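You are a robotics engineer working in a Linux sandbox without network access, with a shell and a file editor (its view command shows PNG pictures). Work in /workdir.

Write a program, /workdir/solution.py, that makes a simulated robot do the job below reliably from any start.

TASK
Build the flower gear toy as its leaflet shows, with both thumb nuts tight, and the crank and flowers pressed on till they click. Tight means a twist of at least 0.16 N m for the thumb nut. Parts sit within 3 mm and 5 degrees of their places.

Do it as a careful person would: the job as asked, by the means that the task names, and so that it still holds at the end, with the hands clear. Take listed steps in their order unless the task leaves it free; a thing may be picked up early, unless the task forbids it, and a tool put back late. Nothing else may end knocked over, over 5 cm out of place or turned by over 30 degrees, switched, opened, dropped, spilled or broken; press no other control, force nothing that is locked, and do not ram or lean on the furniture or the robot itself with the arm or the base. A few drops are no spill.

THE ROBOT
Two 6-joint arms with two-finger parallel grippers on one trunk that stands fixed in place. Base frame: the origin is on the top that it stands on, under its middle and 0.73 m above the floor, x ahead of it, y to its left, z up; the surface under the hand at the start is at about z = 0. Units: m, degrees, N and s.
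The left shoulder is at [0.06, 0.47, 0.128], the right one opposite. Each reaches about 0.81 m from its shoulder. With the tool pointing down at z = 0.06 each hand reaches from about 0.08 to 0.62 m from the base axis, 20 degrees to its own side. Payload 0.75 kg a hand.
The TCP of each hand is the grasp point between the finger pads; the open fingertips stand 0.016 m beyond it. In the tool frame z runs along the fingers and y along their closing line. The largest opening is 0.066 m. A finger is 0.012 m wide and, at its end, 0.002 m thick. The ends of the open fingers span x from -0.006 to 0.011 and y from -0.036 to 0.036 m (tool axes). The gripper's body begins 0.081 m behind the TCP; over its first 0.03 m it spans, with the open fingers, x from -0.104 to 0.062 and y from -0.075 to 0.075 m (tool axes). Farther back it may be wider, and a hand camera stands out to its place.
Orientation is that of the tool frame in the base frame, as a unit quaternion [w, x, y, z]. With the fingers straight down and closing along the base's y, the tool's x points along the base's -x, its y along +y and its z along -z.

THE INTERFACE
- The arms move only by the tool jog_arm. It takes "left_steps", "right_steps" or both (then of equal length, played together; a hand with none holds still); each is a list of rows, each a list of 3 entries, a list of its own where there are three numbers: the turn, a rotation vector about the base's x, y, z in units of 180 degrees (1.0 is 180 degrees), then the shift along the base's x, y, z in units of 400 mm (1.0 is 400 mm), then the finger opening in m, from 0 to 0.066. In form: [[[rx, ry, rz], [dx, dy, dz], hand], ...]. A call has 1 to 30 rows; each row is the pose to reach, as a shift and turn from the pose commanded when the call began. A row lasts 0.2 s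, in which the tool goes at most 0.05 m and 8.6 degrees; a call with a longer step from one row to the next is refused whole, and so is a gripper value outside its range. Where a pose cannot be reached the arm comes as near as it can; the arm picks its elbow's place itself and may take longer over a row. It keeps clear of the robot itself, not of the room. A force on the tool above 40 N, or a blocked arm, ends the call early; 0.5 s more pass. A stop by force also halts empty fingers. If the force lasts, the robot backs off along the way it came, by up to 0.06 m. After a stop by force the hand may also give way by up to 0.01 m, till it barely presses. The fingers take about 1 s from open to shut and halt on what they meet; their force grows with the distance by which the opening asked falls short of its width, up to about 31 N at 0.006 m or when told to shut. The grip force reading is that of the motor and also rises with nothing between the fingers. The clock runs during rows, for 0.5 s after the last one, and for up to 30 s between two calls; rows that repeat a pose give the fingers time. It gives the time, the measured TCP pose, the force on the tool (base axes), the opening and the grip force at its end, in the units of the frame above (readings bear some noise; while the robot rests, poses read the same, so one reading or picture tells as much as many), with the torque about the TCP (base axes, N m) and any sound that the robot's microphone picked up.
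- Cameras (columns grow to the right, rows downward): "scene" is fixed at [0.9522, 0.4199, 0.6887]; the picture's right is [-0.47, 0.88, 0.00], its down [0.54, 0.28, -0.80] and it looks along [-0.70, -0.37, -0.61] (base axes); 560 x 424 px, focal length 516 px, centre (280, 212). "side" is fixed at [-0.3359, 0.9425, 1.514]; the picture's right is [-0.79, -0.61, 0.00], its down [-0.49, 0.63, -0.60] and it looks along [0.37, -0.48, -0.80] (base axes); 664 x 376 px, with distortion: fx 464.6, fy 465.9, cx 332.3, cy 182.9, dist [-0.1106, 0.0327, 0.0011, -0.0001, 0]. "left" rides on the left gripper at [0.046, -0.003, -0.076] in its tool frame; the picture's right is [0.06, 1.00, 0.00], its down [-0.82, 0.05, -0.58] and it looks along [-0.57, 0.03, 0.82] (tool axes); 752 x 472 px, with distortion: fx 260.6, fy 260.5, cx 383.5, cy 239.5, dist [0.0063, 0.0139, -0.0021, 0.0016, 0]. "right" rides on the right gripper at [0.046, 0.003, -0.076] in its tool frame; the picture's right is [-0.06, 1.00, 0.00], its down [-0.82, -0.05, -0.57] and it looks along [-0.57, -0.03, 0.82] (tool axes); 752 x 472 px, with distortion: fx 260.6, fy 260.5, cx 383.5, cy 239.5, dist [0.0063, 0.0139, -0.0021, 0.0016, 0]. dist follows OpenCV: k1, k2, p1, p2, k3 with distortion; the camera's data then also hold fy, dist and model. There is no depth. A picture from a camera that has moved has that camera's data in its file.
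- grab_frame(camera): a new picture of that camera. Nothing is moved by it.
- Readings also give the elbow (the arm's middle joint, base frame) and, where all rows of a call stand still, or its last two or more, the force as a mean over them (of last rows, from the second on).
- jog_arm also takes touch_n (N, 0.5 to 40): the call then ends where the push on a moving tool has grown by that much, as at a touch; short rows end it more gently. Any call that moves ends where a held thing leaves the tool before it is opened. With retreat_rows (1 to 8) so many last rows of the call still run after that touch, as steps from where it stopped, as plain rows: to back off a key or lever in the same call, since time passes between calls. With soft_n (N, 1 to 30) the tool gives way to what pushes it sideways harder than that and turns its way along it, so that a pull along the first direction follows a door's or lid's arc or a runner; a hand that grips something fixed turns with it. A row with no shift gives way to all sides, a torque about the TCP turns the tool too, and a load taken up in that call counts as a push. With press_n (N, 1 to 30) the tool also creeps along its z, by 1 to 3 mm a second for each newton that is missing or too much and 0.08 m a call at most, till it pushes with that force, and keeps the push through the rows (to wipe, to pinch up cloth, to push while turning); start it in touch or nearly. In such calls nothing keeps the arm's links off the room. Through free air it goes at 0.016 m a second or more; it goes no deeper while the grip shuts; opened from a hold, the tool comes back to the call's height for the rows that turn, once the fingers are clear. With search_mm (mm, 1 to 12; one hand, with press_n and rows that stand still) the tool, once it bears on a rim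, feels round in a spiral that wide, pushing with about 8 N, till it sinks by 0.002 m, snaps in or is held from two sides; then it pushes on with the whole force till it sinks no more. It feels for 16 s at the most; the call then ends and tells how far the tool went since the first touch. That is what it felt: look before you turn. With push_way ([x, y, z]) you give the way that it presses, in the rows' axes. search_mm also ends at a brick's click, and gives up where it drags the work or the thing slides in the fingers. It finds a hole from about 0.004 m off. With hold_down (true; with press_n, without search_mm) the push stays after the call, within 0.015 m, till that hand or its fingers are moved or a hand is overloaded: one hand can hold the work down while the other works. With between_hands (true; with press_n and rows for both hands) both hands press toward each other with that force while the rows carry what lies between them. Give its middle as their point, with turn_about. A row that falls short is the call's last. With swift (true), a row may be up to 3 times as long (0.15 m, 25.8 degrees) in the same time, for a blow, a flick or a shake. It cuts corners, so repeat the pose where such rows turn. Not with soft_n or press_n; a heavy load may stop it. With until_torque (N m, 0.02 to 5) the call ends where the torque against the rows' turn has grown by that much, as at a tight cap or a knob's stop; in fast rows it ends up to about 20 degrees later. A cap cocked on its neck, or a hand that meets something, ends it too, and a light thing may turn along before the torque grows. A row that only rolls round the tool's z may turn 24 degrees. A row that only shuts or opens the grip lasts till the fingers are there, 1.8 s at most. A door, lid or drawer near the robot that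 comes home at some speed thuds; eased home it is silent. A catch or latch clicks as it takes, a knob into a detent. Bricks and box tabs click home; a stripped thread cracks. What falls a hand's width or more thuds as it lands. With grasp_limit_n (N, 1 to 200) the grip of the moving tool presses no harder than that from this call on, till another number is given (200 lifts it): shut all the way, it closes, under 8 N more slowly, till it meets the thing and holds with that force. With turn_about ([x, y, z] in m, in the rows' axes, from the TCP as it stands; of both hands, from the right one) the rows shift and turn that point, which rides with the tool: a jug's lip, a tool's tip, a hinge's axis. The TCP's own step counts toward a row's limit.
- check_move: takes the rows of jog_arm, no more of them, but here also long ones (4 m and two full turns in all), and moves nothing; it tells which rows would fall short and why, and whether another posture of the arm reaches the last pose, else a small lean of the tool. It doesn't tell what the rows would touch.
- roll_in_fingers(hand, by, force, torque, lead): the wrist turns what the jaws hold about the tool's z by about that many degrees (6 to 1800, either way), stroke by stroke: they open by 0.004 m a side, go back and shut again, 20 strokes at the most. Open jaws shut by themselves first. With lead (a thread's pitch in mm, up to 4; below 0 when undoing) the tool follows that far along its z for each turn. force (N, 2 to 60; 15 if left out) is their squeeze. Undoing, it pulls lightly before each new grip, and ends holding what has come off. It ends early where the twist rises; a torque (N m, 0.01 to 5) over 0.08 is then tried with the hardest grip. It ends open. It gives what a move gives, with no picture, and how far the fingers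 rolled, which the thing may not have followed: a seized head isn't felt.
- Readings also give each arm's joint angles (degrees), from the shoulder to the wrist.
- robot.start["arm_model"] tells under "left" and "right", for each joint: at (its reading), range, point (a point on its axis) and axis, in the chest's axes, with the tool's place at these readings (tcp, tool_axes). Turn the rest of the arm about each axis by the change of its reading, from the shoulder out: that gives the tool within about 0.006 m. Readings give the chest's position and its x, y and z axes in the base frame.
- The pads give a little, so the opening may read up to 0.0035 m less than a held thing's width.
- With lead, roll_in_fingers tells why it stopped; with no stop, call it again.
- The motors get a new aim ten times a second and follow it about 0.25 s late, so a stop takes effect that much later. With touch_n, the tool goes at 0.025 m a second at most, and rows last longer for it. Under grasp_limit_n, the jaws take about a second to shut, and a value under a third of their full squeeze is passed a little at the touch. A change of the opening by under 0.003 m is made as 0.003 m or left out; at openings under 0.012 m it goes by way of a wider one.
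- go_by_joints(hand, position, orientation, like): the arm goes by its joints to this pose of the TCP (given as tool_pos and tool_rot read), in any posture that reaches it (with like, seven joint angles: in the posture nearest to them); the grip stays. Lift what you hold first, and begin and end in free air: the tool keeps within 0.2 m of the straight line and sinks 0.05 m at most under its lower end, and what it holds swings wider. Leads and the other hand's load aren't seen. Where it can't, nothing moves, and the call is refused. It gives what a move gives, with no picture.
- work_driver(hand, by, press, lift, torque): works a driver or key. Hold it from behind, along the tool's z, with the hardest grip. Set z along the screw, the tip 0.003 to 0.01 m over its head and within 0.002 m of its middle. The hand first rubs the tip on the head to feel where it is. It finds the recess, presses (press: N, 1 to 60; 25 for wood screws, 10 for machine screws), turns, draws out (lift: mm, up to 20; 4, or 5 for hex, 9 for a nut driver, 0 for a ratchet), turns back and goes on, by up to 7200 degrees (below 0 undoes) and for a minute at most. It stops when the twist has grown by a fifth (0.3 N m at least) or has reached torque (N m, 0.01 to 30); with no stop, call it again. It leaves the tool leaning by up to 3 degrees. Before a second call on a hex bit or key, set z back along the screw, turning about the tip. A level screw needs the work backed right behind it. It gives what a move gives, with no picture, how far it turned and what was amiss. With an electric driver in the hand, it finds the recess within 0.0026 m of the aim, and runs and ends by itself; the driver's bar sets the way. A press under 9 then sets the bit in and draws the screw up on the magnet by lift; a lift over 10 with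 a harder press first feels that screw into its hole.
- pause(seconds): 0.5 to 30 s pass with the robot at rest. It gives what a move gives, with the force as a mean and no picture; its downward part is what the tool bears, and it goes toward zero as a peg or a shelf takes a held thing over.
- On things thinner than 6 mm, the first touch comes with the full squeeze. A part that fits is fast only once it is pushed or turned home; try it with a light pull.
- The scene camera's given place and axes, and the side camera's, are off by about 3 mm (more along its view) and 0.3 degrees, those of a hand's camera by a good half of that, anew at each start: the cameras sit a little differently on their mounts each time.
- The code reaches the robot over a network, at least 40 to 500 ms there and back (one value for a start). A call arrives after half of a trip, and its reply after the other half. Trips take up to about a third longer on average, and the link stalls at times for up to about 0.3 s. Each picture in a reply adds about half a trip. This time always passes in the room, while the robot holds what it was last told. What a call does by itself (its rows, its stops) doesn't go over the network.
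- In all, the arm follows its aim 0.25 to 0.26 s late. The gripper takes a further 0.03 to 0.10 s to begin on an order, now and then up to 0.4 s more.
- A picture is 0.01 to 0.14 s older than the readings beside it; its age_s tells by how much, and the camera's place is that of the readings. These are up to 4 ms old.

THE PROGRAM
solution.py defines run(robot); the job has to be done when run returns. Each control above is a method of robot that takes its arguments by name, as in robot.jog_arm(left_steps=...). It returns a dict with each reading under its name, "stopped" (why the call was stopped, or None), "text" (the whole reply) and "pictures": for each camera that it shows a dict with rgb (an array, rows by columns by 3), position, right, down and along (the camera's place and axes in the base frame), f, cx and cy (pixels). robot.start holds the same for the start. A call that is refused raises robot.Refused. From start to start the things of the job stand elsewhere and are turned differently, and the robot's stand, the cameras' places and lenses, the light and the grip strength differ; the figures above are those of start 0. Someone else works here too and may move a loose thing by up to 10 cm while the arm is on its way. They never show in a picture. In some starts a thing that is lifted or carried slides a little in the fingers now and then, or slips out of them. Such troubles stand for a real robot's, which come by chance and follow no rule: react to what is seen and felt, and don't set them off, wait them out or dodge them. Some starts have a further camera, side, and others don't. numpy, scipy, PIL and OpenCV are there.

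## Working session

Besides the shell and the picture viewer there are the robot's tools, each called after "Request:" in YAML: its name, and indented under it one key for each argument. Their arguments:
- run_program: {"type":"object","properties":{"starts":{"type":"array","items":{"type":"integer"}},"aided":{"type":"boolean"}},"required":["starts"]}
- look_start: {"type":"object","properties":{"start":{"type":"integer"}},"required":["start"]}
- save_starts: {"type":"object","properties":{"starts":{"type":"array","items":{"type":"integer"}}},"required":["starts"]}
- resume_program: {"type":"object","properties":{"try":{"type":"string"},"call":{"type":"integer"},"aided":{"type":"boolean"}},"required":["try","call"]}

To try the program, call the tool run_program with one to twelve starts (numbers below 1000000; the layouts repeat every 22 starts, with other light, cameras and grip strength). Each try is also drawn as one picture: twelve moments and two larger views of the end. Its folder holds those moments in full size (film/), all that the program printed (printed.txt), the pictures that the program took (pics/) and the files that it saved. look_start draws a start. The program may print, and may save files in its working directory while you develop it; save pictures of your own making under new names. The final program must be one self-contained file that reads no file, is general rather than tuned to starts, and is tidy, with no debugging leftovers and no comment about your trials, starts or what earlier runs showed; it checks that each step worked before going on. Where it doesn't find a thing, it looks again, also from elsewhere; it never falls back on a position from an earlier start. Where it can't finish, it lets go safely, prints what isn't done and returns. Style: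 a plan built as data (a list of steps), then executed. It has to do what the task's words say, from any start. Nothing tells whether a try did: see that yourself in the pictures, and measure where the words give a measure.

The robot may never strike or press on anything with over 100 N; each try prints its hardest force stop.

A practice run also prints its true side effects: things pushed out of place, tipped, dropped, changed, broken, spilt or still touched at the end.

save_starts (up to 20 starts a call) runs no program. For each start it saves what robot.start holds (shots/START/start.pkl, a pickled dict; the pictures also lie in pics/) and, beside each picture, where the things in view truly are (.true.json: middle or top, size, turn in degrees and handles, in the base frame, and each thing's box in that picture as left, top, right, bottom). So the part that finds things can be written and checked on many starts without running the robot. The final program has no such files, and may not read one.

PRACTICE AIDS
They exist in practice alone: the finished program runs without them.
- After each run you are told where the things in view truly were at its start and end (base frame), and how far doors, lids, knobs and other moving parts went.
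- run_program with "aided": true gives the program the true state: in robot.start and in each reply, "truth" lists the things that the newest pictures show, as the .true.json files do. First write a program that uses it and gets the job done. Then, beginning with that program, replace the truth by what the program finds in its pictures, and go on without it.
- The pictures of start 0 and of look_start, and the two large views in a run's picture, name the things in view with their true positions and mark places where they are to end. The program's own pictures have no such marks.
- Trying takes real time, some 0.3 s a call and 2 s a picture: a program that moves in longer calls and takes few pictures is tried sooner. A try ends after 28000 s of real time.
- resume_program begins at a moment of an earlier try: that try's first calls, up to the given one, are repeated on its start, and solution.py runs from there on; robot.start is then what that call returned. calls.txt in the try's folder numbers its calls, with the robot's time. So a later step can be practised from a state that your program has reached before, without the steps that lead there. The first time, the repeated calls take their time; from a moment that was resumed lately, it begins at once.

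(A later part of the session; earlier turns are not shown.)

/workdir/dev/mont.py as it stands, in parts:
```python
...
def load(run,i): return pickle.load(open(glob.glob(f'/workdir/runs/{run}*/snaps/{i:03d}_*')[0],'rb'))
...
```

```bash
cd /workdir; cat solution.py dev/exp_common.py dev/rec.py dev/mont.py dev/crops.py; ls runs/013_start2 runs/013_start2/film | head -80; cat runs/013_start2/log.txt | tail -60
```

```text
import sys; sys.path.insert(0,'/workdir/dev')
from exp_common import *
def run(robot):
    robot=Rec(robot)
    try: work(robot)
    finally: robot.save()
def work(robot):
    B,H=restore(robot,'/workdir/runs/011_start2/state0.pkl'); S=B.survey; a=H['left']
    for k,at in enumerate(AXLE_STORE):
        p=B.parts['axle%d'%k]=Part('axle%d'%k,AXLE); p.frame=S.frame('gear board')@pose(at)
    for k,col in enumerate(('green','red','yellow','blue','pink')):
        p=B.parts['axle%d'%k]
        goal=B.on_base(HOLES[col],AXLE_LINE,BASE_TOP)
        pitch=(0,0,15,25,32)[k]*DEG; yaw=radial('left',goal[:3,3]) if k else 0
        R=hanging(yaw,pitch); Rg=hanging(radial('left',p.frame[:3,3]),pitch)
        def grasp(): return pose(placed(S.frame('gear board')@pose(AXLE_STORE[k]),[0,0,17.5+k*.5])-Rg@[3.4,0,14],Rg)
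        robot.tag='pick%d'%k
        a.travel(shifted(grasp(),-Rg[:,2]*30),20); v=a.look()
        F0=S.frame('gear board')@pose(AXLE_STORE[k])
        g=grasp(); a.slide(g,5); log(k,'at grasp',twist_between(g,a.tool)*[1,1,1,57,57,57])
        a.squeeze(0); log('width',a.width,a.reply['left_finger_force'],twist_between(g,a.tool)*[1,1,1,57,57,57])
        a.held,a.in_hand=p,inverse(a.tool)@F0; a.in_hand[1,3]=-(placed(a.in_hand,[0,0,18])[1]-a.in_hand[1,3])
        a.look()
        a.slide(shifted(a.tool,Z*20),2.5); log('lift',a.width,a.reply['left_force'])
        robot.tag='ins%d'%k
        off=np.array([(0,0,0),(1,0,0),(0,2,0),(-1.5,-1.5,0),(0,0,0)][k])
        def target(up):
            G=B.on_base(HOLES[col],AXLE_LINE,BASE_TOP+up); cur=pose(axes=R)@a.in_hand
            Rt=turn_onto(cur[:3,2],Z)@R; return pose(G[:3,3]+off-Rt@a.in_hand[:3,3],Rt)
        def tip(): return placed(inverse(B.on_base(HOLES[col],AXLE_LINE,BASE_TOP)),(a.tool@a.in_hand)[:3,3]),((a.tool@a.in_hand)[:2,2]/DEG),(a.aim-a.joints)/DEG
        a.travel(target(20)); v=a.look(); log('hover',tip())
        a.slide(target(1.5),3); v=a.look(); log('low',tip())
        t0=a.reply['t']; down=list(forward('left',a.joints)[0][:3,:3]@a.tool[:3,:3].T@-Z)
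        r=robot.jog_arm(left_steps=[[[0,0,0],[0,0,0],0.0]]*3,press_n=8,search_mm=3.5,push_way=down); a.take(r)
        log('search',r['stopped'],r['t']-t0,tip(),r['text'][:420].replace('\n',' | ')); a.look()
        a.squeeze(0); log('idle',tip(),a.reply['left_force'])
        a.squeeze(14); log('open',tip(),a.reply['left_force']); a.held=None; p.frame=B.on_base(HOLES[col],AXLE_LINE,12)
        a.slide(shifted(a.tool,-a.tool[:3,2]*40),10); log('up',(a.aim-a.joints)/DEG, twist_between(forward('left',a.aim)[0],forward('left',a.joints)[0])); a.reset_aim(); a.squeeze(40); a.look()
    dump(B,H); log('calls',robot.calls)
import sys; sys.path.insert(0,'/workdir/dev')
from rec import *
from h_bench import *
np.set_printoptions(precision=2,suppress=True,linewidth=200)
LOG=open('log.txt','w')
def log(*a): print(*a,file=LOG,flush=True)
def setup(robot,hands=('left','right')):
    B=Bench(); S=B.survey; H={h:Hand(robot,h,B) for h in SIDE}
    for h in SIDE: H[h].reset_aim()
    def park(h): H[h].follow(joint_path(h,H[h].joints,H[h].joints_for(pose([230,SIDE[h]*330,200],hanging(0)))))
    park('right')
    views={h:[] for h in SIDE}
    for h in hands:
        s=SIDE[h]; a=H[h]
        def go(p,yaw=0,pitch=0,grip=None): a.follow(joint_path(h,a.joints,a.joints_for(pose(p,hanging(yaw*DEG,pitch*DEG)))),grip)
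        robot.tag='fing'
        go([290,60*s,110])
        for w in (20,66):
            a.squeeze(w); S.seat_camera(Arm.look(a))
        robot.tag='over'
        for p,yaw,pitch in (([290,60*s,190],0,0),([270,20*s,130],-50*s,10),([280,60*s,110],30*s,-10),([240,120*s,120],-100*s,0),([360,150*s,190],0,15),([280,200*s,190],0,0),([170,130*s,190],0,0),([170,330*s,190],0,0),([280,330*s,190],0,0),([370,330*s,190],0,0),([300,450*s,190],0,0)):
            go(p,yaw,pitch); v=a.look()
            if 'base' not in S.known: S.search(v,'base',(285,0)); S.locate(v,['base'])
            for name,near in (('strip',(397,0)),('gear board',(310,300)),('flower board',(310,-345))):
                if name not in S.known and v.shows(placed(flat_pose(*near,-90*DEG),FIXTURES[name].points)).mean()>(0.7 if name!='strip' else 0.4) and abs(v.eye[1]-near[1])<160:
                    S.search(v,name,near); log('found',name,S.locate(v,sorted(S.known)),S.state[S.slots[name]])
            w=table_white(v,S)
            if w is not None: B.whites[h].append(w)
            views[h].append(v); log(h,p,v.fits,round(getattr(v,'surprise',-1),1))
        park(h)
    return B,H,views
def dump(B,H,name='state.pkl'):
    pickle.dump((B,{h:{k:v for k,v in a.__dict__.items() if k not in('robot','reply')} for h,a in H.items()}),open(name,'wb'))
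def restore(robot,path):
    B,D=pickle.load(open(path,'rb')); H={}
    for h,d in D.items():
        a=Hand.__new__(Hand); a.__dict__.update(d); a.robot=robot; a.take(robot.start); H[h]=a
    return B,H
def radial(h,place): d=place-shoulder_of(h); return np.arctan2(d[1],d[0])
import sys,os,pickle,time; sys.path[:0]=['/workdir/src','/workdir/dev']
import numpy as np
class Rec:
    """robot proxy that records calls"""
    def __init__(s,r): s.r=r; s.start=r.start; s.Refused=r.Refused; s.n=0; s.last={k:v for k,v in r.start.items() if k!='pictures'}; s.tag=''; s.log=[]; s.truth=r.start.get('truth'); os.makedirs('snaps',exist_ok=True); s.calls=0
    def grab_frame(s,camera):
        r=s.r.grab_frame(camera=camera); s.calls+=1
        d=dict(r['pictures'][camera]); d.update(cam=camera,read=s.last,truth=r.get('truth'),tag=s.tag); s.truth=r.get('truth')
        pickle.dump(d,open(f'snaps/{s.n:03d}_{camera}_{s.tag}.pkl','wb')); s.n+=1
        return r
    def __getattr__(s,name):
        f=getattr(s.r,name)
        def g(**kw):
            r=f(**kw); s.calls+=1
            if name!='check_move': s.last={k:v for k,v in r.items() if k not in('pictures','truth')}
            s.log.append((name,kw,s.last)); return r
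        return g
    def save(s): pickle.dump(s.log,open('log.pkl','wb'))
import sys,glob,pickle,cv2,numpy as np
def mont(ims,cols,out,labels=None):
    ims=[np.ascontiguousarray(i) for i in ims]
    h=max(i.shape[0] for i in ims); w=max(i.shape[1] for i in ims)
    rows=(len(ims)+cols-1)//cols
    M=np.zeros((rows*h,cols*w,3),np.uint8)
    for k,i in enumerate(ims):
        i=i.copy()
        if labels: cv2.putText(i,str(labels[k]),(3,14),0,0.5,(255,0,255),1)
        M[k//cols*h:k//cols*h+i.shape[0],k%cols*w:k%cols*w+i.shape[1]]=i
    cv2.imwrite(out,M[...,::-1])
def load(run,i): return pickle.load(open(glob.glob(f'/workdir/runs/{run}*/snaps/{i:03d}_*')[0],'rb'))
if __name__=='__main__':
    run=sys.argv[1]; idx=eval(sys.argv[2]); cols=int(sys.argv[3]); crop=eval(sys.argv[4]) if len(sys.argv)>4 else (0,0,752,472); sc=float(sys.argv[5]) if len(sys.argv)>5 else 1
    ims=[load(run,i)['rgb'][crop[1]:crop[3],crop[0]:crop[2]] for i in idx]
    if sc!=1: ims=[cv2.resize(i,None,fx=sc,fy=sc,interpolation=cv2.INTER_CUBIC if sc>1 else cv2.INTER_AREA) for i in ims]
    mont(ims,cols,'/workdir/tmp/a.png',list(idx))
from off import *
def getrun(n): return pickle.load(open(f'/workdir/tmp/009_start{n}.pkl','rb'))
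def crop(v,c,half=28,out=300,gamma=0.8):
    """virtual pinhole view looking straight at c"""
    z=unit(c-v.eye); x=unit(np.cross(z,Z)); y=np.cross(z,x)
    A,B=np.meshgrid(np.linspace(-half,half,out),np.linspace(-half,half,out))
    im=sampled(v.rgb,v.pixels(c+A[...,None]*x+B[...,None]*y),cv2.INTER_CUBIC)
    im=np.ascontiguousarray(np.clip(255*(im/255.)**gamma,0,255).astype(np.uint8))
    def proj(P):
        r=P-v.eye; t=length(c-v.eye)/(r@z); Q=v.eye+r*t[:,None]-c
        return (np.c_[Q@x,Q@y]+half)/(2*half)*(out-1)
    return im,proj
def truth_of(V,name):
    return [t for v in V for t in v.truth if t['name']==name]
runs/013_start2:
calls.txt
film
film.png
log.pkl
log.txt
pics
printed.txt
snaps
solution.py

runs/013_start2/film:
00_0s.png
01_12s.png
02_26s.png
03_39s.png
04_51s.png
05_75s.png
06_82s.png
07_111s.png
08_130s.png
09_160s.png
10_190s.png
11_200s.png
0 at grasp [-0.39 -0.64  0.03  0.02  0.35 -0.11]
width 4.6 32.7 [-0.81  0.06 -0.81  0.22  0.25  0.36]
lift 4.6 [-0.2, -0.4, -7.1]
hover (array([-0.24, -0.75, 20.01]), array([-0.1 ,  0.11]), array([ 0.05, -0.21, -0.2 ,  0.16,  0.01, -0.18]))
low (array([0.13, 0.02, 2.67]), array([0.06, 0.18]), array([-0.06, -0.29,  0.13, -0.01, -0.26,  0.05]))
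search None 18.300000000000004 (array([  0.31,   0.63, -14.76]), array([0.04, 0.19]), array([-0.01, -1.7 , -1.1 , -0.01,  2.4 ,  0.47])) t: 69.4 | left_tool_pos: [0.2957, 0.0664, 0.0404] | left_tool_rot: [0.015, 0.02, 1.0, 0.008] | left_force: [-6.0, 8.8, 10.7] | left_mean force: [-1.06, 0.87, 10.61] | left_moment: [-0.17, 0.0, 0.12] | left_width: 0.0046 | left_finger_force: 32.9 | left_joint angles: [60.5, 28.1, 0.0, 86.4, -2.1, 65.3, 59.0] | left_elbow: [0.1549, 0.3011, 0.365] | right_tool_pos: [0.2283, -0.3333, 0.1991] | right_tool_rot: [0.004, 0.001, 1.0, 0.002] | right_
idle (array([  0.42,   0.52, -14.74]), array([0.01, 0.22]), array([-0.02, -1.69, -1.11, -0.01,  2.43,  0.63])) [-5.0, 7.8, 11.1]
open (array([  0.44,   0.53, -14.73]), array([-0.02,  0.21]), array([-0.03, -1.68, -1.12,  0.03,  2.45,  0.67])) [2.6, -3.1, 0.0]
up [-0.14 -3.56 -2.33 -0.13  3.28 -0.15] [ -3.2    2.21 -40.79   0.04   0.02  -0.  ]
1 at grasp [-0.9   0.26 -0.05  0.19  0.2   0.26]
width 4.6 33.8 [-0.95  0.35 -1.01  0.32  0.31  0.26]
lift 4.6 [-0.8, -0.2, -6.6]
hover (array([ 0.22,  0.71, 20.71]), array([-0.16,  0.01]), array([-0.03, -0.28, -0.09, -0.03, -0.18, -0.23]))
low (array([-0.56,  0.4 ,  2.17]), array([ 0.05, -0.08]), array([-0.13, -0.36, -0.  ,  0.14, -0.32, -0.34]))
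search None 18.30000000000001 (array([ -1.57,  -0.1 , -15.02]), array([0.59, 1.69]), array([ 0.44, -0.14, -3.82, -1.23,  4.56,  4.33])) t: 110.9 | left_tool_pos: [0.2925, 0.0156, 0.0401] | left_tool_rot: [0.012, 0.551, 0.834, 0.004] | left_force: [-12.5, 5.5, 8.3] | left_mean force: [-1.62, -1.5, 10.36] | left_moment: [-0.17, -0.07, 0.06] | left_width: 0.0046 | left_finger_force: 32.7 | left_joint angles: [63.3, 35.7, 0.0, 73.2, -1.2, 70.2, -3.2] | left_elbow: [0.1601, 0.2701, 0.337] | right_tool_pos: [0.2281, -0.3335, 0.1995] | right_tool_rot: [0.004, 0.001, 1.0, 0.002] | 
idle (array([ -1.69,   0.38, -15.35]), array([0.76, 1.7 ]), array([ 0.47, -0.19, -3.74, -1.31,  4.45,  4.64])) [-12.9, 4.9, 9.4]
open (array([ -3.94,   4.  , -15.68]), array([0.85, 1.47]), array([ 0.94, -0.35, -3.51, -1.29,  4.13,  4.72])) [-11.4, 4.9, 9.3]
up [ 4.53 -2.49 -4.66 -0.5   4.41  4.44] [ 29.13  26.73 -45.98   0.04   0.03   0.  ]
2 at grasp [-0.79 -0.63 -0.2  -0.29 -0.11 -0.07]
width 4.6 33.1 [-0.88 -0.45 -0.56 -0.2  -0.04 -0.08]
lift 4.6 [-1.0, 0.0, -6.8]
hover (array([-1.47, -1.37, 20.6 ]), array([-0.1 , -0.05]), array([-0.09, -0.43,  0.13,  0.16, -0.43, -0.3 ]))
low (array([-2.02, -0.47,  1.55]), array([ 0.06, -0.  ]), array([-0.11, -0.43, -0.04, -0.03, -0.38,  0.17]))
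search None 17.5 (array([ 1.79,  1.35, -0.35]), array([-0.38,  1.03]), array([ 0.  , -0.6 , -0.33, -0.38,  1.2 ,  1.19])) t: 149.8 | left_tool_pos: [0.2906, -0.0348, 0.0561] | left_tool_rot: [0.128, 0.549, 0.823, -0.065] | left_force: [-4.6, 6.8, 13.2] | left_mean force: [0.39, -1.24, 10.69] | left_moment: [0.27, 0.1, 0.02] | left_width: 0.0046 | left_finger_force: 33.3 | left_joint angles: [66.0, 33.4, 0.0, 75.7, -1.9, 54.5, -0.5] | left_elbow: [0.1469, 0.2741, 0.3461] | right_tool_pos: [0.2281, -0.3336, 0.1995] | right_tool_rot: [0.004, 0.001, 1.0, 0.002] | 
idle (array([ 1.88,  1.26, -0.59]), array([-0.28,  1.11]), array([ 0.04, -0.6 , -0.33, -0.49,  1.25,  1.22])) [-1.7, 4.7, 11.6]
open (array([ 1.48,  1.01, -0.64]), array([-0.36,  0.91]), array([-0.03, -0.62, -0.29, -0.29,  1.08,  1.16])) [0.4, -2.0, 0.2]
up [-0.01 -3.16 -1.17 -0.17  1.76  0.32] [ -1.12   0.77 -35.36   0.04   0.02  -0.01]
3 at grasp [ 0.1   0.06 -0.5   0.13 -0.22  0.15]
width 4.6 32.8 [-0.76 -0.21 -0.55 -0.07 -0.    0.11]
lift 4.6 [-0.1, -0.1, -6.8]
hover (array([ 2.96, -3.47, 20.08]), array([-0.01,  0.09]), array([-0.06, -0.54,  0.13, -0.16, -0.43,  0.21]))
low (array([ 2.4 , -1.59,  2.47]), array([-0.01,  0.12]), array([-0.14, -0.52,  0.31, -0.12, -0.6 , -0.03]))
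search None 17.69999999999999 (array([ 6.95,  0.58, -0.74]), array([-0.53,  1.51]), array([-0.09, -0.82, -0.29, -0.21,  1.77, -0.06])) t: 189.6 | left_tool_pos: [0.2872, -0.0835, 0.0564] | left_tool_rot: [0.202, 0.545, 0.805, -0.117] | left_force: [1.4, -4.4, 12.3] | left_mean force: [0.3, -0.89, 10.42] | left_moment: [0.21, 0.18, 0.02] | left_width: 0.0046 | left_finger_force: 32.9 | left_joint angles: [68.3, 36.2, 0.0, 73.3, -2.7, 43.7, 1.5] | left_elbow: [0.1431, 0.2612, 0.3351] | right_tool_pos: [0.2281, -0.3336, 0.1995] | right_tool_rot: [0.004, 0.001, 1.0, 0.002] | r
idle (array([ 6.83,  0.71, -0.66]), array([-0.5 ,  1.57]), array([-0.1 , -0.79, -0.36, -0.19,  1.86, -0.25])) [2.0, -4.6, 12.6]
open (array([ 8.84,  1.55, -0.02]), array([-0.76,  2.11]), array([-0.1 , -0.81, -0.4 , -0.18,  2.52, -0.23])) [2.1, -6.8, 1.6]
up [-0.08 -2.78 -1.67  0.03  2.59 -0.32] [ -1.45   0.71 -35.1    0.03   0.01   0.  ]
```

```bash
cd /workdir; python3 -c "
import pickle
L=pickle.load(open('runs/013_start2/log.pkl','rb'))
for i,(n,kw,r) in enumerate(L):
    if 'search_mm' in kw or n=='go_by_joints': print(i,n,r['stopped'],'...',r['text'][-420:].replace('\n',' | ')); print()
print(L[0][2].keys())
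"; cat runs/013_start2/printed.txt | tail -20; tail -30 runs/013_start2/calls.txt | cut -c1-200
```

```text
6 jog_arm None ... oment: [0.05, -0.01, -0.04] | right_width: 0.0661 | right_finger_force: 0.1 | right_joint angles: [39.2, -27.1, 0.0, 121.6, -0.1, 85.2, 39.3] | right_elbow: [-0.0051, -0.5231, 0.4219] | left joints allow a turn about the tool's z of: [230.0, -110.0] | the left tool went since the first touch: [0.0002, -0.0005, -0.0004] | chest position: [0.0001, -0.0002, 0.128] | chest axes: [[1.0, 0.0, 0.0001], [0.0, 1.0, 0.0], [-0.0001, 0.0, 1.0]]

10 go_by_joints None ... 1529, 0.3061, 0.369] | right_tool_pos: [0.2283, -0.3334, 0.1991] | right_tool_rot: [0.004, 0.001, 1.0, 0.002] | right_force: [0.2, 0.6, -0.6] | right_moment: [0.0, 0.03, 0.01] | right_width: 0.0661 | right_finger_force: 0.2 | right_joint angles: [39.2, -27.1, 0.0, 121.6, -0.1, 85.2, 39.3] | right_elbow: [-0.0051, -0.5231, 0.4219] | chest position: [0.0001, -0.0002, 0.128] | chest axes: [[1.0, 0.0, 0.0], [0.0, 1.0, 0.0], [0.0, 0.0, 1.0]]

18 jog_arm None ... ment: [-0.03, -0.01, -0.02] | right_width: 0.0661 | right_finger_force: 0.0 | right_joint angles: [39.2, -27.2, 0.0, 121.6, -0.1, 85.2, 39.2] | right_elbow: [-0.0051, -0.5231, 0.4219] | left joints allow a turn about the tool's z of: [170.0, -170.0] | the left tool went since the first touch: [-0.0006, 0.0024, -0.0007] | chest position: [0.0001, -0.0002, 0.128] | chest axes: [[1.0, 0.0, 0.0001], [0.0, 1.0, 0.0], [-0.0001, 0.0, 1.0]]

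22 go_by_joints None ... 74, 0.2859, 0.3441] | right_tool_pos: [0.2281, -0.3335, 0.1995] | right_tool_rot: [0.004, 0.001, 1.0, 0.002] | right_force: [0.3, 0.3, -0.6] | right_moment: [0.01, -0.01, 0.0] | right_width: 0.0661 | right_finger_force: 0.2 | right_joint angles: [39.2, -27.2, 0.0, 121.6, -0.1, 85.2, 39.2] | right_elbow: [-0.0051, -0.5231, 0.4219] | chest position: [0.0001, -0.0002, 0.128] | chest axes: [[1.0, 0.0, 0.0], [0.0, 1.0, 0.0], [0.0, 0.0, 1.0]]

30 jog_arm None ... moment: [0.01, 0.03, -0.03] | right_width: 0.0661 | right_finger_force: 0.0 | right_joint angles: [39.2, -27.2, 0.0, 121.6, -0.1, 85.2, 39.2] | right_elbow: [-0.0051, -0.5231, 0.4219] | left joints allow a turn about the tool's z of: [170.0, -170.0] | the left tool went since the first touch: [0.0004, -0.0011, -0.0004] | chest position: [0.0001, -0.0002, 0.128] | chest axes: [[1.0, 0.0, 0.0001], [0.0, 1.0, 0.0], [-0.0001, 0.0, 1.0]]

34 go_by_joints None ... 9, 0.2872, 0.359] | right_tool_pos: [0.2281, -0.3336, 0.1995] | right_tool_rot: [0.004, 0.001, 1.0, 0.002] | right_force: [0.0, -0.6, -0.1] | right_moment: [0.01, -0.01, 0.01] | right_width: 0.0661 | right_finger_force: 0.1 | right_joint angles: [39.2, -27.2, 0.0, 121.6, -0.1, 85.2, 39.2] | right_elbow: [-0.0051, -0.5231, 0.4219] | chest position: [0.0001, -0.0002, 0.128] | chest axes: [[1.0, 0.0, 0.0], [0.0, 1.0, 0.0], [0.0, 0.0, 1.0]]

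42 jog_arm None ... t_moment: [0.01, 0.0, 0.01] | right_width: 0.0661 | right_finger_force: 0.0 | right_joint angles: [39.2, -27.2, 0.0, 121.6, -0.1, 85.2, 39.2] | right_elbow: [-0.0051, -0.5231, 0.4219] | left joints allow a turn about the tool's z of: [170.0, -170.0] | the left tool went since the first touch: [0.0011, -0.0019, -0.0004] | chest position: [0.0001, -0.0002, 0.128] | chest axes: [[1.0, 0.0, 0.0001], [0.0, 1.0, 0.0], [-0.0001, 0.0, 1.0]]

46 go_by_joints None ...  0.2799, 0.3551] | right_tool_pos: [0.2281, -0.3336, 0.1995] | right_tool_rot: [0.004, 0.001, 1.0, 0.002] | right_force: [-0.9, -0.3, -0.5] | right_moment: [0.01, -0.02, 0.01] | right_width: 0.0661 | right_finger_force: 0.0 | right_joint angles: [39.2, -27.2, 0.0, 121.6, -0.1, 85.2, 39.2] | right_elbow: [-0.0051, -0.5231, 0.4219] | chest position: [0.0001, -0.0002, 0.128] | chest axes: [[1.0, 0.0, 0.0], [0.0, 1.0, 0.0], [0.0, 0.0, 1.0]]

dict_keys(['stopped', 'text', 't', 'left_tool_pos', 'left_tool_rot', 'left_force', 'left_moment', 'left_width', 'left_finger_force', 'left_joint angles', 'left_elbow', 'right_tool_pos', 'right_tool_rot', 'right_force', 'right_moment', 'right_width', 'right_finger_force', 'right_joint angles', 'right_elbow', "left joints allow a turn about the tool's z of", 'chest position', 'chest axes'])
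Traceback (most recent call last):
  File "solution.py", line 5, in run
    try: work(robot)
         ~~~~^^^^^^^
  File "solution.py", line 20, in work
    g=grasp(); a.slide(g,5); log(k,'at grasp',twist_between(g,a.tool)*[1,1,1,57,57,57])
               ~~~~~~~^^^^^
  File "/workdir/src/h_bench.py", line 89, in slide
    raise Trouble("a place is out of reach")
h_bench.Trouble: a place is out of reach
76 132.3 s jog_arm
77 132.3 s grab_frame
78 149.8 s jog_arm
79 149.9 s grab_frame
80 150.7 s jog_arm
81 152.1 s jog_arm
82 153.7 s jog_arm
83 154.5 s go_by_joints
84 155.6 s jog_arm
85 155.7 s grab_frame
86 159.6 s jog_arm
87 159.6 s grab_frame
88 161.7 s jog_arm
89 162.7 s jog_arm
90 162.7 s grab_frame
91 165.4 s jog_arm
92 169.6 s jog_arm
93 169.7 s grab_frame
94 171.9 s jog_arm
95 172.0 s grab_frame
96 189.6 s jog_arm
97 189.7 s grab_frame
98 190.5 s jog_arm
99 192.3 s jog_arm
100 194.1 s jog_arm
101 194.9 s go_by_joints
102 196.1 s jog_arm
103 196.1 s grab_frame
104 199.9 s jog_arm
105 200.0 s grab_frame
```

View /workdir/runs/013_start2/film.png

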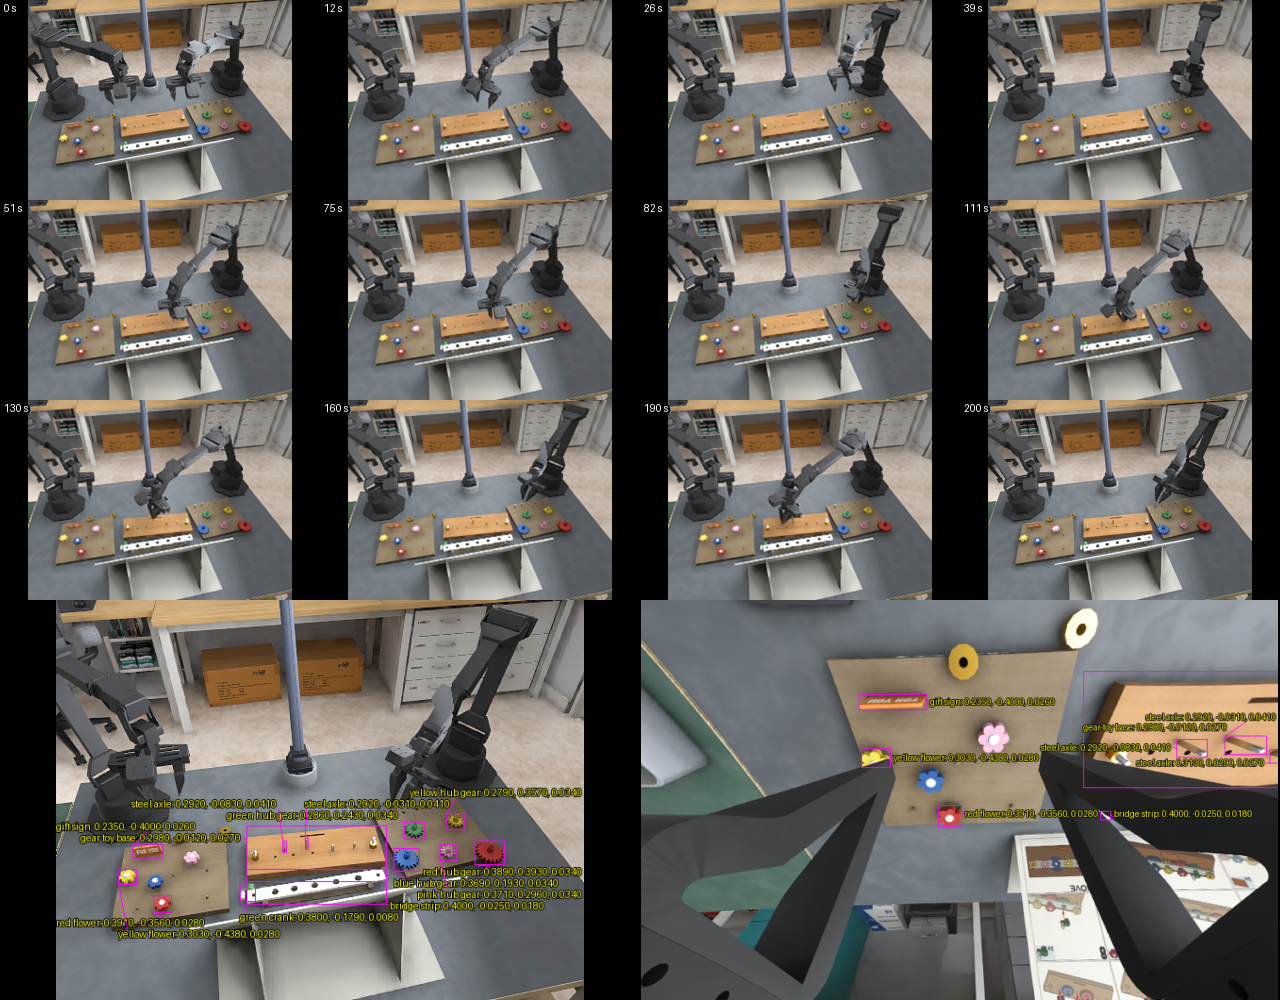

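```bash
cd /workdir; python3 -c "
import pickle,numpy as np
np.set_printoptions(precision=1,suppress=True,linewidth=200)
L=pickle.load(open('runs/013_start2/log.pkl','rb'))
for i,(n,kw,r) in enumerate(L[:36]):
    rows=kw.get('left_steps')
    s=''
    if rows: s='%d rows last d=%s g=%.1f'%(len(rows),np.array(rows[-1][1])*400,rows[-1][2]*1000)
    print(i,n,s,{k:v for k,v in kw.items() if 'steps' not in k and k not in('like','orientation','hand','push_way')},'t',r['t'],'->',np.array(r['left_tool_pos'])*1000,r['left_force'],r.get('left_mean force'),r['left_width'],r['stopped'])
"
```

```text
0 jog_arm 11 rows last d=[ -17.    28.  -136.7] g=20.0 {} t 38.7 -> [212.6 361.   67.3] [0.4, -0.9, 4.0] None 0.0196 None
1 jog_arm 7 rows last d=[ -1.3  -2.3 -29.9] g=20.0 {} t 40.9 -> [211.  358.8  37.4] [1.5, -1.8, 4.0] None 0.0196 None
2 jog_arm 1 rows last d=[0. 0. 0.] g=0.0 {} t 42.0 -> [210.6 359.4  36.6] [2.8, -2.0, 3.7] [3.26, -2.15, 2.87] 0.0046 None
3 jog_arm 10 rows last d=[ 3.3 -1.9 25. ] g=0.0 {} t 44.8 -> [209.9 360.5  55.8] [-0.2, -0.4, -7.1] None 0.0046 None
4 jog_arm 17 rows last d=[  80.3 -291.1   16.1] g=0.0 {} t 48.8 -> [294.4  67.4  75. ] [1.7, -1.8, 3.4] None 0.0046 None
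5 jog_arm 8 rows last d=[  1.6   0.6 -18.4] g=0.0 {} t 51.1 -> [295.2  66.7  57.6] [0.8, -3.2, 3.2] None 0.0046 None
6 jog_arm 3 rows last d=[0 0 0] g=0.0 {'press_n': 8, 'search_mm': 3.5} t 69.4 -> [295.7  66.4  40.4] [-6.0, 8.8, 10.7] [-1.06, 0.87, 10.61] 0.0046 None
7 jog_arm 1 rows last d=[0. 0. 0.] g=0.0 {} t 70.3 -> [295.7  66.4  40.4] [-5.0, 7.8, 11.1] [-4.81, 8.81, 10.7] 0.0046 None
8 jog_arm 1 rows last d=[0. 0. 0.] g=14.0 {} t 72.6 -> [295.7  66.4  40.4] [2.6, -3.1, 0.0] [2.05, -3.79, 0.62] 0.0136 None
9 jog_arm 6 rows last d=[ 3.3 -3.3 41.3] g=14.0 {} t 74.3 -> [296.1  65.4  60. ] [-1.0, 0.0, -5.8] None 0.0136 None
10 go_by_joints  {'position': [np.float64(0.2976394160037658), np.float64(0.0626247220508945), np.float64(0.0715753975803784)]} t 75.1 -> [296.1  65.4  60.2] [0.3, -1.0, -2.0] None 0.0136 None
11 jog_arm 1 rows last d=[0. 0. 0.] g=40.0 {} t 76.3 -> [296.1  65.4  60.4] [0.5, 0.4, -0.7] [0.63, -0.26, -1.5] 0.0395 None
12 jog_arm 15 rows last d=[-82.  256.7  -4.1] g=20.0 {} t 80.0 -> [216.7 319.4  68.6] [2.1, -0.7, 4.8] None 0.0196 None
13 jog_arm 8 rows last d=[ -1.9  -1.2 -30.4] g=20.0 {} t 82.3 -> [213.6 318.9  37.4] [1.3, -0.8, 3.6] None 0.0196 None
14 jog_arm 1 rows last d=[0. 0. 0.] g=0.0 {} t 83.3 -> [213.5 319.   36.5] [-0.3, 0.5, 7.2] [1.1, 0.49, 5.75] 0.0046 None
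15 jog_arm 10 rows last d=[ 2.8 -2.2 25.5] g=0.0 {} t 86.1 -> [213.  319.9  55.8] [-0.8, -0.2, -6.6] None 0.0046 None
16 jog_arm 18 rows last d=[  77.7 -303.9   16.4] g=0.0 {} t 90.3 -> [293.9  12.4  76. ] [1.9, -2.9, 3.4] None 0.0046 None
17 jog_arm 8 rows last d=[  0.1   0.5 -18.5] g=0.0 {} t 92.6 -> [293.6  13.2  57.6] [1.7, -3.1, 4.1] None 0.0046 None
18 jog_arm 3 rows last d=[0 0 0] g=0.0 {'press_n': 8, 'search_mm': 3.5} t 110.9 -> [292.5  15.6  40.1] [-12.5, 5.5, 8.3] [-1.62, -1.5, 10.36] 0.0046 None
19 jog_arm 1 rows last d=[0. 0. 0.] g=0.0 {} t 111.8 -> [292.5  15.6  40.1] [-12.9, 4.9, 9.4] [-12.28, 4.87, 8.37] 0.0046 None
20 jog_arm 1 rows last d=[0. 0. 0.] g=14.0 {} t 112.7 -> [296.2  17.7  39.8] [-11.4, 4.9, 9.3] [-11.48, 5.05, 8.54] 0.0133 None
21 jog_arm 5 rows last d=[ 6.1  2.9 43. ] g=14.0 {} t 114.3 -> [329.5  42.2  57.6] [0.1, 0.0, -5.7] None 0.0136 None
22 go_by_joints  {'position': [np.float64(0.3312740017891077), np.float64(0.03937172309799783), np.float64(0.07104511479209236)]} t 115.1 -> [329.2  42.6  58.2] [-2.6, 5.1, -2.3] None 0.0136 None
23 jog_arm 1 rows last d=[0. 0. 0.] g=40.0 {} t 116.2 -> [328.9  42.4  58.3] [1.1, -3.5, -0.5] [1.17, -2.2, -0.86] 0.0395 None
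24 jog_arm 16 rows last d=[-121.2  247.1   -3.5] g=20.0 {} t 120.2 -> [210.5 286.6  67.7] [0.5, -0.9, 4.7] None 0.0196 None
25 jog_arm 7 rows last d=[  2.6  -7.7 -29. ] g=20.0 {} t 122.3 -> [212.  279.   38.5] [1.1, -0.7, 5.3] None 0.0196 None
26 jog_arm 1 rows last d=[0. 0. 0.] g=0.0 {} t 123.3 -> [211.9 279.2  38.2] [1.2, -1.0, 2.2] [0.66, -0.83, 3.33] 0.0046 None
27 jog_arm 10 rows last d=[ 3.6 -3.2 26.5] g=0.0 {} t 126.0 -> [212.5 280.5  57.2] [-1.0, 0.0, -6.8] None 0.0046 None
28 jog_arm 17 rows last d=[  73.2 -308.7   16.2] g=0.0 {} t 130.0 -> [288.8 -32.2  77.7] [2.1, -2.5, 4.8] None 0.0046 None
29 jog_arm 8 rows last d=[  1.5   0.1 -18.4] g=0.0 {} t 132.3 -> [289.4 -31.9  58.3] [-0.2, -0.9, 4.1] None 0.0046 None
30 jog_arm 3 rows last d=[0 0 0] g=0.0 {'press_n': 8, 'search_mm': 3.5} t 149.8 -> [290.6 -34.8  56.1] [-4.6, 6.8, 13.2] [0.39, -1.24, 10.69] 0.0046 None
31 jog_arm 1 rows last d=[0. 0. 0.] g=0.0 {} t 150.7 -> [290.7 -34.9  56.1] [-1.7, 4.7, 11.6] [-3.65, 6.38, 12.49] 0.0046 None
32 jog_arm 1 rows last d=[0. 0. 0.] g=14.0 {} t 152.1 -> [290.4 -34.6  56.1] [0.4, -2.0, 0.2] [-1.43, 2.42, -0.67] 0.0136 None
33 jog_arm 5 rows last d=[-2.4  7.6 53.7] g=14.0 {} t 153.7 -> [287.5 -24.5  81.1] [2.7, -4.8, -5.0] None 0.0136 None
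34 go_by_joints  {'position': [np.float64(0.288890638581752), np.float64(-0.02764123671779857), np.float64(0.0959972862857976)]} t 154.5 -> [287.5 -24.6  81.3] [2.1, -3.2, -1.1] None 0.0136 None
35 jog_arm 1 rows last d=[0. 0. 0.] g=40.0 {} t 155.6 -> [287.5 -24.6  81.4] [1.3, -4.0, -1.0] [1.47, -3.48, -0.95] 0.0395 None
```

```bash
cd /workdir; cat dev/off.py dev/find1.py dev/ov.py; ls shots/2 shots/2/pics; python3 - <<'E'
import json,glob
d=json.load(open(glob.glob('/workdir/shots/2/pics/*scene*.true.json')[0])) if glob.glob('/workdir/shots/2/pics/*scene*.true.json') else None
print(json.dumps(d)[:1500])
E
```

```text
import sys,pickle,glob,time; sys.path[:0]=['/workdir/src','/workdir/dev']
from f_arm import *
import geo0
from mont import mont
np.set_printoptions(precision=2,suppress=True,linewidth=200)
def read_pose(r,h):
    q=r[h+'_tool_rot']; return pose(np.array(r[h+'_tool_pos'])*1000,Rotation.from_quat([*q[1:],q[0]]).as_matrix())
def mounts_of(start): return {h:inverse(read_pose(start,h))@reported_pose(start['pictures'][h]) for h in SIDE}
def old_views(run,start):
    M=mounts_of(pickle.load(open(f'/workdir/shots/{start}/start.pkl','rb'))); V=[]
    for f in sorted(glob.glob(f'/workdir/runs/{run}_start{start}/snaps/*')):
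        d=pickle.load(open(f,'rb')); h=d['cam']
        if h not in SIDE: continue
        v=View(h,d,backward(h,reported_pose(d)@inverse(M[h]),geo0.joints(d,h)[5]*DEG),d['read'][h+'_width']*1000)
        v.blind|=cv2.dilate(geo0.fingermask(h),np.ones((9,9))); v.truth=d['truth']; v.name=f[-22:]; V.append(v)
    return M,V
def dots(im,at,col=(255,0,255),sc=1):
    for p in at:
        if np.abs(p).max()<5000: cv2.circle(im,tuple(np.round(((p+.5)*sc-.5)*16).astype(int)),8,col,-1,cv2.LINE_AA,4)
def plane(v,F,ex,ey,o,xr,yr,res,grid=10,gamma=1.0):
    ex,ey,o=map(np.array,(ex,ey,o))
    A,B=np.meshgrid(np.arange(xr[0],xr[1],res),np.arange(yr[1],yr[0],-res))
    im=sampled(v.rgb,v.pixels(placed(F,o+A[...,None]*ex+B[...,None]*ey)),cv2.INTER_CUBIC)
    im=np.ascontiguousarray(np.clip(255*(im/255.)**gamma,0,255).astype(np.uint8))
    for x in np.arange(np.ceil(xr[0]/grid)*grid,xr[1],grid):
        for y in np.arange(np.ceil(yr[0]/grid)*grid,yr[1],grid):
            p=(int(round((x-xr[0])/res)),int(round((yr[1]-y)/res))); cv2.circle(im,p,1,(255,0,0) if x==0 or y==0 else (0,255,255),-1)
            if x==0: cv2.putText(im,'%d'%y,(0,p[1]+4),0,0.4,(0,255,255))
    return im

def load_views(run):
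    V=[]; D=[pickle.load(open(f,'rb')) for f in sorted(glob.glob(f'/workdir/runs/{run}/snaps/*'))]
    seat={h:nudged(CAMERA_SEAT[h],np.mean([twist_between(CAMERA_SEAT[h],inverse(read_pose(d['read'],h))@reported_pose(d)) for d in D if d['cam']==h] or [np.zeros(6)],0)) for h in SIDE}
    for i,d in enumerate(D):
        h=d['cam']
        v=View(h,d,backward(h,reported_pose(d)@inverse(seat[h]),geo0.joints(d,h)[5]*DEG),d['read'][h+'_width']*1000)
        v.truth=d['truth']; v.tag=d.get('tag',''); v.i=i; v.blind0=v.blind.copy(); V.append(v)
    return V,seat
def calibrate(run,verbose=False):
    V,seat=load_views(run); S=Survey()
    for v in V:
        if v.tag in('fing66','fing20'): S.seat_camera(v)
    for v in V:
        S.advance(v); S.hide_fingers(v)
        if 'base' not in S.known: S.search(v,'base',(285,0))
        sh=S.locate(v,sorted(S.known))
        for name,near in (('strip',(397,0)),('gear board',(310,300)),('flower board',(310,-345))):
            if name not in S.known and v.tag=='over' and v.shows(placed(flat_pose(*near,-90*DEG),FIXTURES[name].points)).mean()>(0.7 if name!='strip' else 0.4) and abs(v.eye[1]-near[1])<150:
                S.search(v,name,near); sh=S.locate(v,sorted(S.known))
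                if verbose: print(v.i,'found',name,S.state[S.slots[name]]*[1,1,57.3])
        v.fixed={n:S.frame(n) for n in S.known}
        if verbose and (not all(sh.values()) or min(getattr(v,'shares',{}).values(),default=0)<0.7 or getattr(v,'surprise',0)>15): print(v.i,v.tag,sh,{k:round(x,2) for k,x in getattr(v,'shares',{}).items()},round(getattr(v,'surprise',-1),1))
    return V,S
def show_fix(S,v,names=None):
    im=v.rgb.copy()
    for n,F in v.fixed.items():
        p,w,_=FIXTURES[n].edges(v,F); e=Edges(v,v.smooth@FIXTURES[n].colour,placed(F,p),w@F[:3,:3].T,2); at=v.pixels(placed(F,p)); ok=e.found&(np.abs(e.offsets)<1)
        dots(im,at[ok],(0,255,0)); dots(im,at[e.open&~ok],(255,0,255))
    return im
def second_pass(V,S):
    for v in V: S.advance(v); S.locate(v,sorted(S.known)); v.fixed={n:S.frame(n) for n in S.known}
from fitdims import *
def folds_of(nm): return TEETH[nm.split()[0]] if 'hub' in nm else 1 if 'crank' in nm else 12 if 'nut' in nm else 6
def whites(V,S): return {h:np.median([w for v in V if v.hand==h for w in [table_white(v,S)] if w is not None],0) for h in SIDE}
if __name__=='__main__':
    inst=[]
    for n in (12,16,18,23):
        V,S,T=prep(n); screens=[(SCENERY[k],S.frame(k)) for k in S.known]; W=whites(V,S); print(W)
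        for t in T:
            nm=t['name']
            if not any(w in nm for w in('hub','crank','nut',' flower')): continue
            sh=shape_for(nm); c=np.array(t['centre'])*1000; vs=near_views(V,c); tint='brass' if 'nut' in nm else nm.split()[0]
            if len(vs)<3: continue
            t0=time.time()
            sp=coloured_spots(vs,tint,W,(c[0]-40,c[0]+40),(c[1]-40,c[1]+40),1)
            if not sp: print(n,nm,'no spot'); continue
            sc,F=recognise(sh,folds_of(nm),vs,[tinted(v,tint,W[v.hand]) for v in vs],sp[0],screens)
            if F is None: print(n,nm,'none'); continue
            print(n,'%-16s'%nm,'%3d'%t['tilt'],'%.2f'%sc,placed(F,sh.middle)-c,round(angle_between(F[:3,2],Z)/DEG,1),round(wrapped(yaw_of(F)-t['yaw']*DEG,2*np.pi/folds_of(nm))/DEG,1),'d%d'%length(vs[2].eye-c),'%.1fs'%(time.time()-t0))
            inst.append((n,nm,F,[v.i for v in vs],sc,length(vs[2].eye-c)))
    pickle.dump(inst,open('/workdir/tmp/inst.pkl','wb'))
from find1 import *
inst=pickle.load(open('/workdir/tmp/inst.pkl','rb'))
want=eval(sys.argv[1]); half=float(sys.argv[2])
ims=[]; cache={}
for n,nm,F,idx,sc,d in inst:
    for w in want:
      if (n,nm)==w[:2] and sc>.38:
        if n not in cache: cache[n]=prep(n)
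        V,S,T=cache[n]; sh=shape_for(nm); F=refine(sh,F,[V[i] for i in idx[:4]],3)
        for k in w[2:]:
            v=V[idx[k]]; G=refine(sh,F,[v],2,spread=(.3,.003))
            ims+=[crop(v,placed(G,sh.middle),half,390)[0],overlay(v,sh,G,half,390)]
mont(ims,4,'/workdir/tmp/a.png')
shots/2:
pics
start.pkl

shots/2/pics:
000_left.json
000_left.png
000_left.true.json
000_right.json
000_right.png
000_right.true.json
000_scene.json
000_scene.png
000_scene.true.json
000_side.json
000_side.png
000_side.true.json
{"time_s": 0.0, "things": [{"name": "gear toy base", "centre": [0.28, -0.025, 0.027], "size": [0.32, 0.116, 0.054], "yaw": -90.0, "tilt": 0, "foot_top_z": [0.0, 0.055], "box": [195, 231, 342, 296]}, {"name": "green hub gear", "centre": [0.287, 0.243, 0.034], "size": [0.047, 0.047, 0.034], "yaw": -85.0, "tilt": 0, "foot_top_z": [0.017, 0.051], "box": [369, 235, 390, 253]}, {"name": "red hub gear", "centre": [0.39, 0.393, 0.034], "size": [0.065, 0.065, 0.034], "yaw": 67.0, "tilt": 0, "foot_top_z": [0.017, 0.051], "box": [444, 256, 476, 281]}, {"name": "yellow hub gear", "centre": [0.28, 0.356, 0.034], "size": [0.041, 0.041, 0.034], "yaw": -51.0, "tilt": 0, "foot_top_z": [0.017, 0.051], "box": [414, 226, 433, 243]}, {"name": "blue hub gear", "centre": [0.371, 0.193, 0.034], "size": [0.059, 0.059, 0.034], "yaw": 33.0, "tilt": 0, "foot_top_z": [0.017, 0.051], "box": [358, 263, 385, 287]}, {"name": "pink hub gear", "centre": [0.373, 0.295, 0.034], "size": [0.035, 0.034, 0.034], "yaw": -17.0, "tilt": 0, "foot_top_z": [0.017, 0.051], "box": [407, 259, 424, 276]}, {"name": "bridge strip", "centre": [0.4, -0.025, 0.018], "size": [0.31, 0.03, 0.007], "yaw": -90.0, "tilt": 0, "foot_top_z": [0.014, 0.021], "box": [202, 285, 350, 322]}, {"name": "gift sign", "centre": [0.235, -0.4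, 0.026], "size": [0.06, 0.004, 0.042], "yaw": -90.0, "tilt": 0, "foot_top_z": [0.005, 0.047], "box": [81, 259, 113, 273]}, {"name": "green crank", "centre": [0.38, -0.179, 0.008], "size": [0.032, 0.019, 0.036], "
```

```bash
cd /workdir; python3 - <<'E'
import json,glob
for s in range(22):
    T={}
    for f in glob.glob(f'/workdir/shots/{s}/pics/*.true.json'):
        for t in json.load(open(f))['things']:
            k=t['name']
            if k in('steel axle','thumb nut'): k+=' %d,%d'%(round(t['centre'][0]*200),round(t['centre'][1]*200))
            T[k]=t
    out=[]
    for k,t in sorted(T.items()):
        c=[int(round(x*1000)) for x in t['centre']]
        if any(w in k for w in('crank','nut')) or (t['tilt']>3) or ('flower' in k and c[2]<25) or ('hub' in k and c[2]<30):
            out.append('%s(%d,%d,%d)t%d'%(t['name'].replace(' hub gear','G').replace(' flower','F').replace('thumb ','').replace('green crank','crank'),*c,t['tilt']))
    sg=T.get('gift sign'); ax=[t for k,t in T.items() if 'axle' in k]
    print(s,'sign',sg and (sg['yaw'],sg['tilt']),'ax',len(ax),' '.join(out))
print(sorted({t['name'] for f in glob.glob('/workdir/shots/*/pics/*.true.json') for t in json.load(open(f))['things']}))
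E
cat dev/fitdims.py | head -30
```

```text
0 sign (-90.0, 0) ax 5 crank(282,-345,25)t90 redG(410,419,31)t30
1 sign (-89.0, 0) ax 0 crank(375,-470,25)t90 pinkG(309,460,11)t121 nut(179,-23,7)t0 nut(288,-266,24)t0
2 sign (-90.0, 0) ax 0 crank(380,-179,8)t90 nut(185,-221,7)t0 nut(204,-329,24)t0
3 sign (-90.0, 0) ax 0 blueF(218,-427,11)t0 crank(315,-197,25)t90 pinkF(434,-145,17)t90 redF(486,-421,11)t180 redG(430,411,31)t29 nut(176,-147,7)t0 nut(319,-246,24)t0
4 sign (-90.0, 0) ax 0 blueF(187,-420,15)t66 crank(289,-449,25)t90 pinkF(433,-292,15)t67 nut(247,-199,14)t138 nut(274,-326,24)t0 yellowF(373,-515,11)t180
5 sign (-90.0, 0) ax 0 crank(429,-212,8)t90 redG(370,415,32)t32 nut(180,-248,7)t0 nut(221,-337,24)t0
6 sign (-92.0, 0) ax 5 crank(328,-505,8)t90 redG(418,403,29)t25
7 sign (-90.0, 0) ax 0 crank(422,-409,15)t87 greenG(202,419,28)t39 redF(187,-347,13)t47 nut(174,-18,7)t0 nut(407,-271,24)t0
8 sign (-90.0, 0) ax 4 blueG(397,160,31)t34 crank(245,-471,15)t90
9 sign (-92.0, 0) ax 0 blueF(499,-437,11)t180 crank(295,-322,25)t90 redF(417,-215,16)t69 nut(165,-299,7)t0 nut(328,-392,24)t0
10 sign (-90.0, 0) ax 0 blueG(407,158,30)t30 crank(330,-349,25)t90 pinkG(438,233,24)t44 nut(169,-300,7)t0 nut(269,-372,24)t0 yellowF(437,-438,13)t44
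11 sign (-87.0, 0) ax 2 crank(325,-363,25)t90 nut(173,6,7)t0
12 sign (-90.0, 0) ax 0 crank(286,-443,25)t90 pinkF(180,-432,16)t90 pinkG(298,456,11)t121 redF(376,-207,15)t64 nut(212,-229,24)t0 nut(407,-271,24)t0
13 sign (-90.0, 0) ax 5 crank(243,-502,8)t90 redF(416,-535,17)t90 yellowF(433,-264,15)t60
14 sign (-89.0, 0) ax 5 crank(387,-460,25)t90 pinkG(309,454,11)t121
15 sign (-90.0, 0) ax 2 crank(290,-160,17)t97 pinkF(129,-299,11)t180 nut(178,-165,7)t0
16 sign (-90.0, 0) ax 0 blueF(326,-511,11)t180 crank(267,-431,25)t90 pinkF(455,-243,11)t180 nut(180,-276,7)t0 nut(317,-384,24)t0
17 sign (-90.0, 0) ax 0 crank(334,-210,17)t96 pinkF(476,-349,11)t180 nut(210,-269,24)t0 nut(328,-451,24)t0
18 sign (-90.0, 0) ax 0 flower board(305,-357,12)t0 crank(408,-293,25)t90 pinkF(352,-219,17)t90 redF(180,-392,16)t90 nut(179,-362,13)t90 nut(237,-223,13)t90
19 sign (-90.0, 0) ax 2 crank(395,-359,25)t90 redG(431,394,30)t29 nut(168,-258,7)t180
20 sign (-90.0, 0) ax 0 crank(321,-496,8)t90 pinkF(492,-453,11)t180 nut(178,-211,7)t0 nut(366,-378,24)t0 yellowF(455,-179,11)t180
21 sign (-90.0, 0) ax 0 flower board(310,-340,12)t0 crank(380,-414,25)t90 pinkF(211,-477,13)t44 nut(183,-171,7)t0 nut(408,-473,13)t90
['blue flower', 'blue hub gear', 'bridge rest', 'bridge strip', 'flower board', 'gear toy base', 'gear toy leaflet', 'gift sign', 'green crank', 'green hub gear', 'pink flower', 'pink hub gear', 'red flower', 'red hub gear', 'steel axle', 'thumb nut', 'yellow flower', 'yellow hub gear']
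from crops import *
from g_parts import *
def prep(n):
    V,S=getrun(n)
    for v in V: v.smooth=cv2.GaussianBlur(v.rgb.astype(np.float32),(0,0),0.6); v.masks={}
    T={}
    for v in V:
        for t in v.truth: T[(t['name'],tuple(np.round(t['centre'],2)))]=t
    return V,S,list(T.values())
def near_views(V,c,k=5):
    ok=[v for v in V if v.shows(c+np.array([[0,0,0],[12,0,0],[-12,0,0],[0,12,0],[0,-12,0]])).all()]
    ok.sort(key=lambda v:length(v.eye-c)); return ok[:k]
def shape_for(name,D=D):
    if 'hub' in name: return gear_shape(TEETH[name.split()[0]],D)
    if 'crank' in name: return crank_shape(D)
    if 'nut' in name: return nut_shape(D)
    return flower_shape(D)
def score(shape,F,views,screens=()):
    a=b=0
    for v in views:
        e,p=part_edges(v,shape,F,2,screens); w=np.where(e.outer,1,.5)
        a+=(w*e.found*np.exp(-.5*(e.offsets/.6)**2)*np.minimum(e.strength/15,1)).sum(); b+=(w*e.open).sum()
    return a/max(b,1)
def overlay(v,shape,F,half=26,out=390,screens=()):
    im,proj=crop(v,placed(F,shape.middle),half,out)
    e,p=part_edges(v,shape,F,2,screens); at=proj(placed(F,p)); ok=e.found&(np.abs(e.offsets)<.7)
    dots(im,at[ok],(0,255,255)); dots(im,at[e.open&~ok],(255,0,255)); return im
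def truth_frames(t,shape):
    """candidate frames with the given yaw of x and tilt"""
    c=np.array(t['centre'])*1000; yaw,tilt=t['yaw']*DEG,t['tilt']*DEG; out=[]
```

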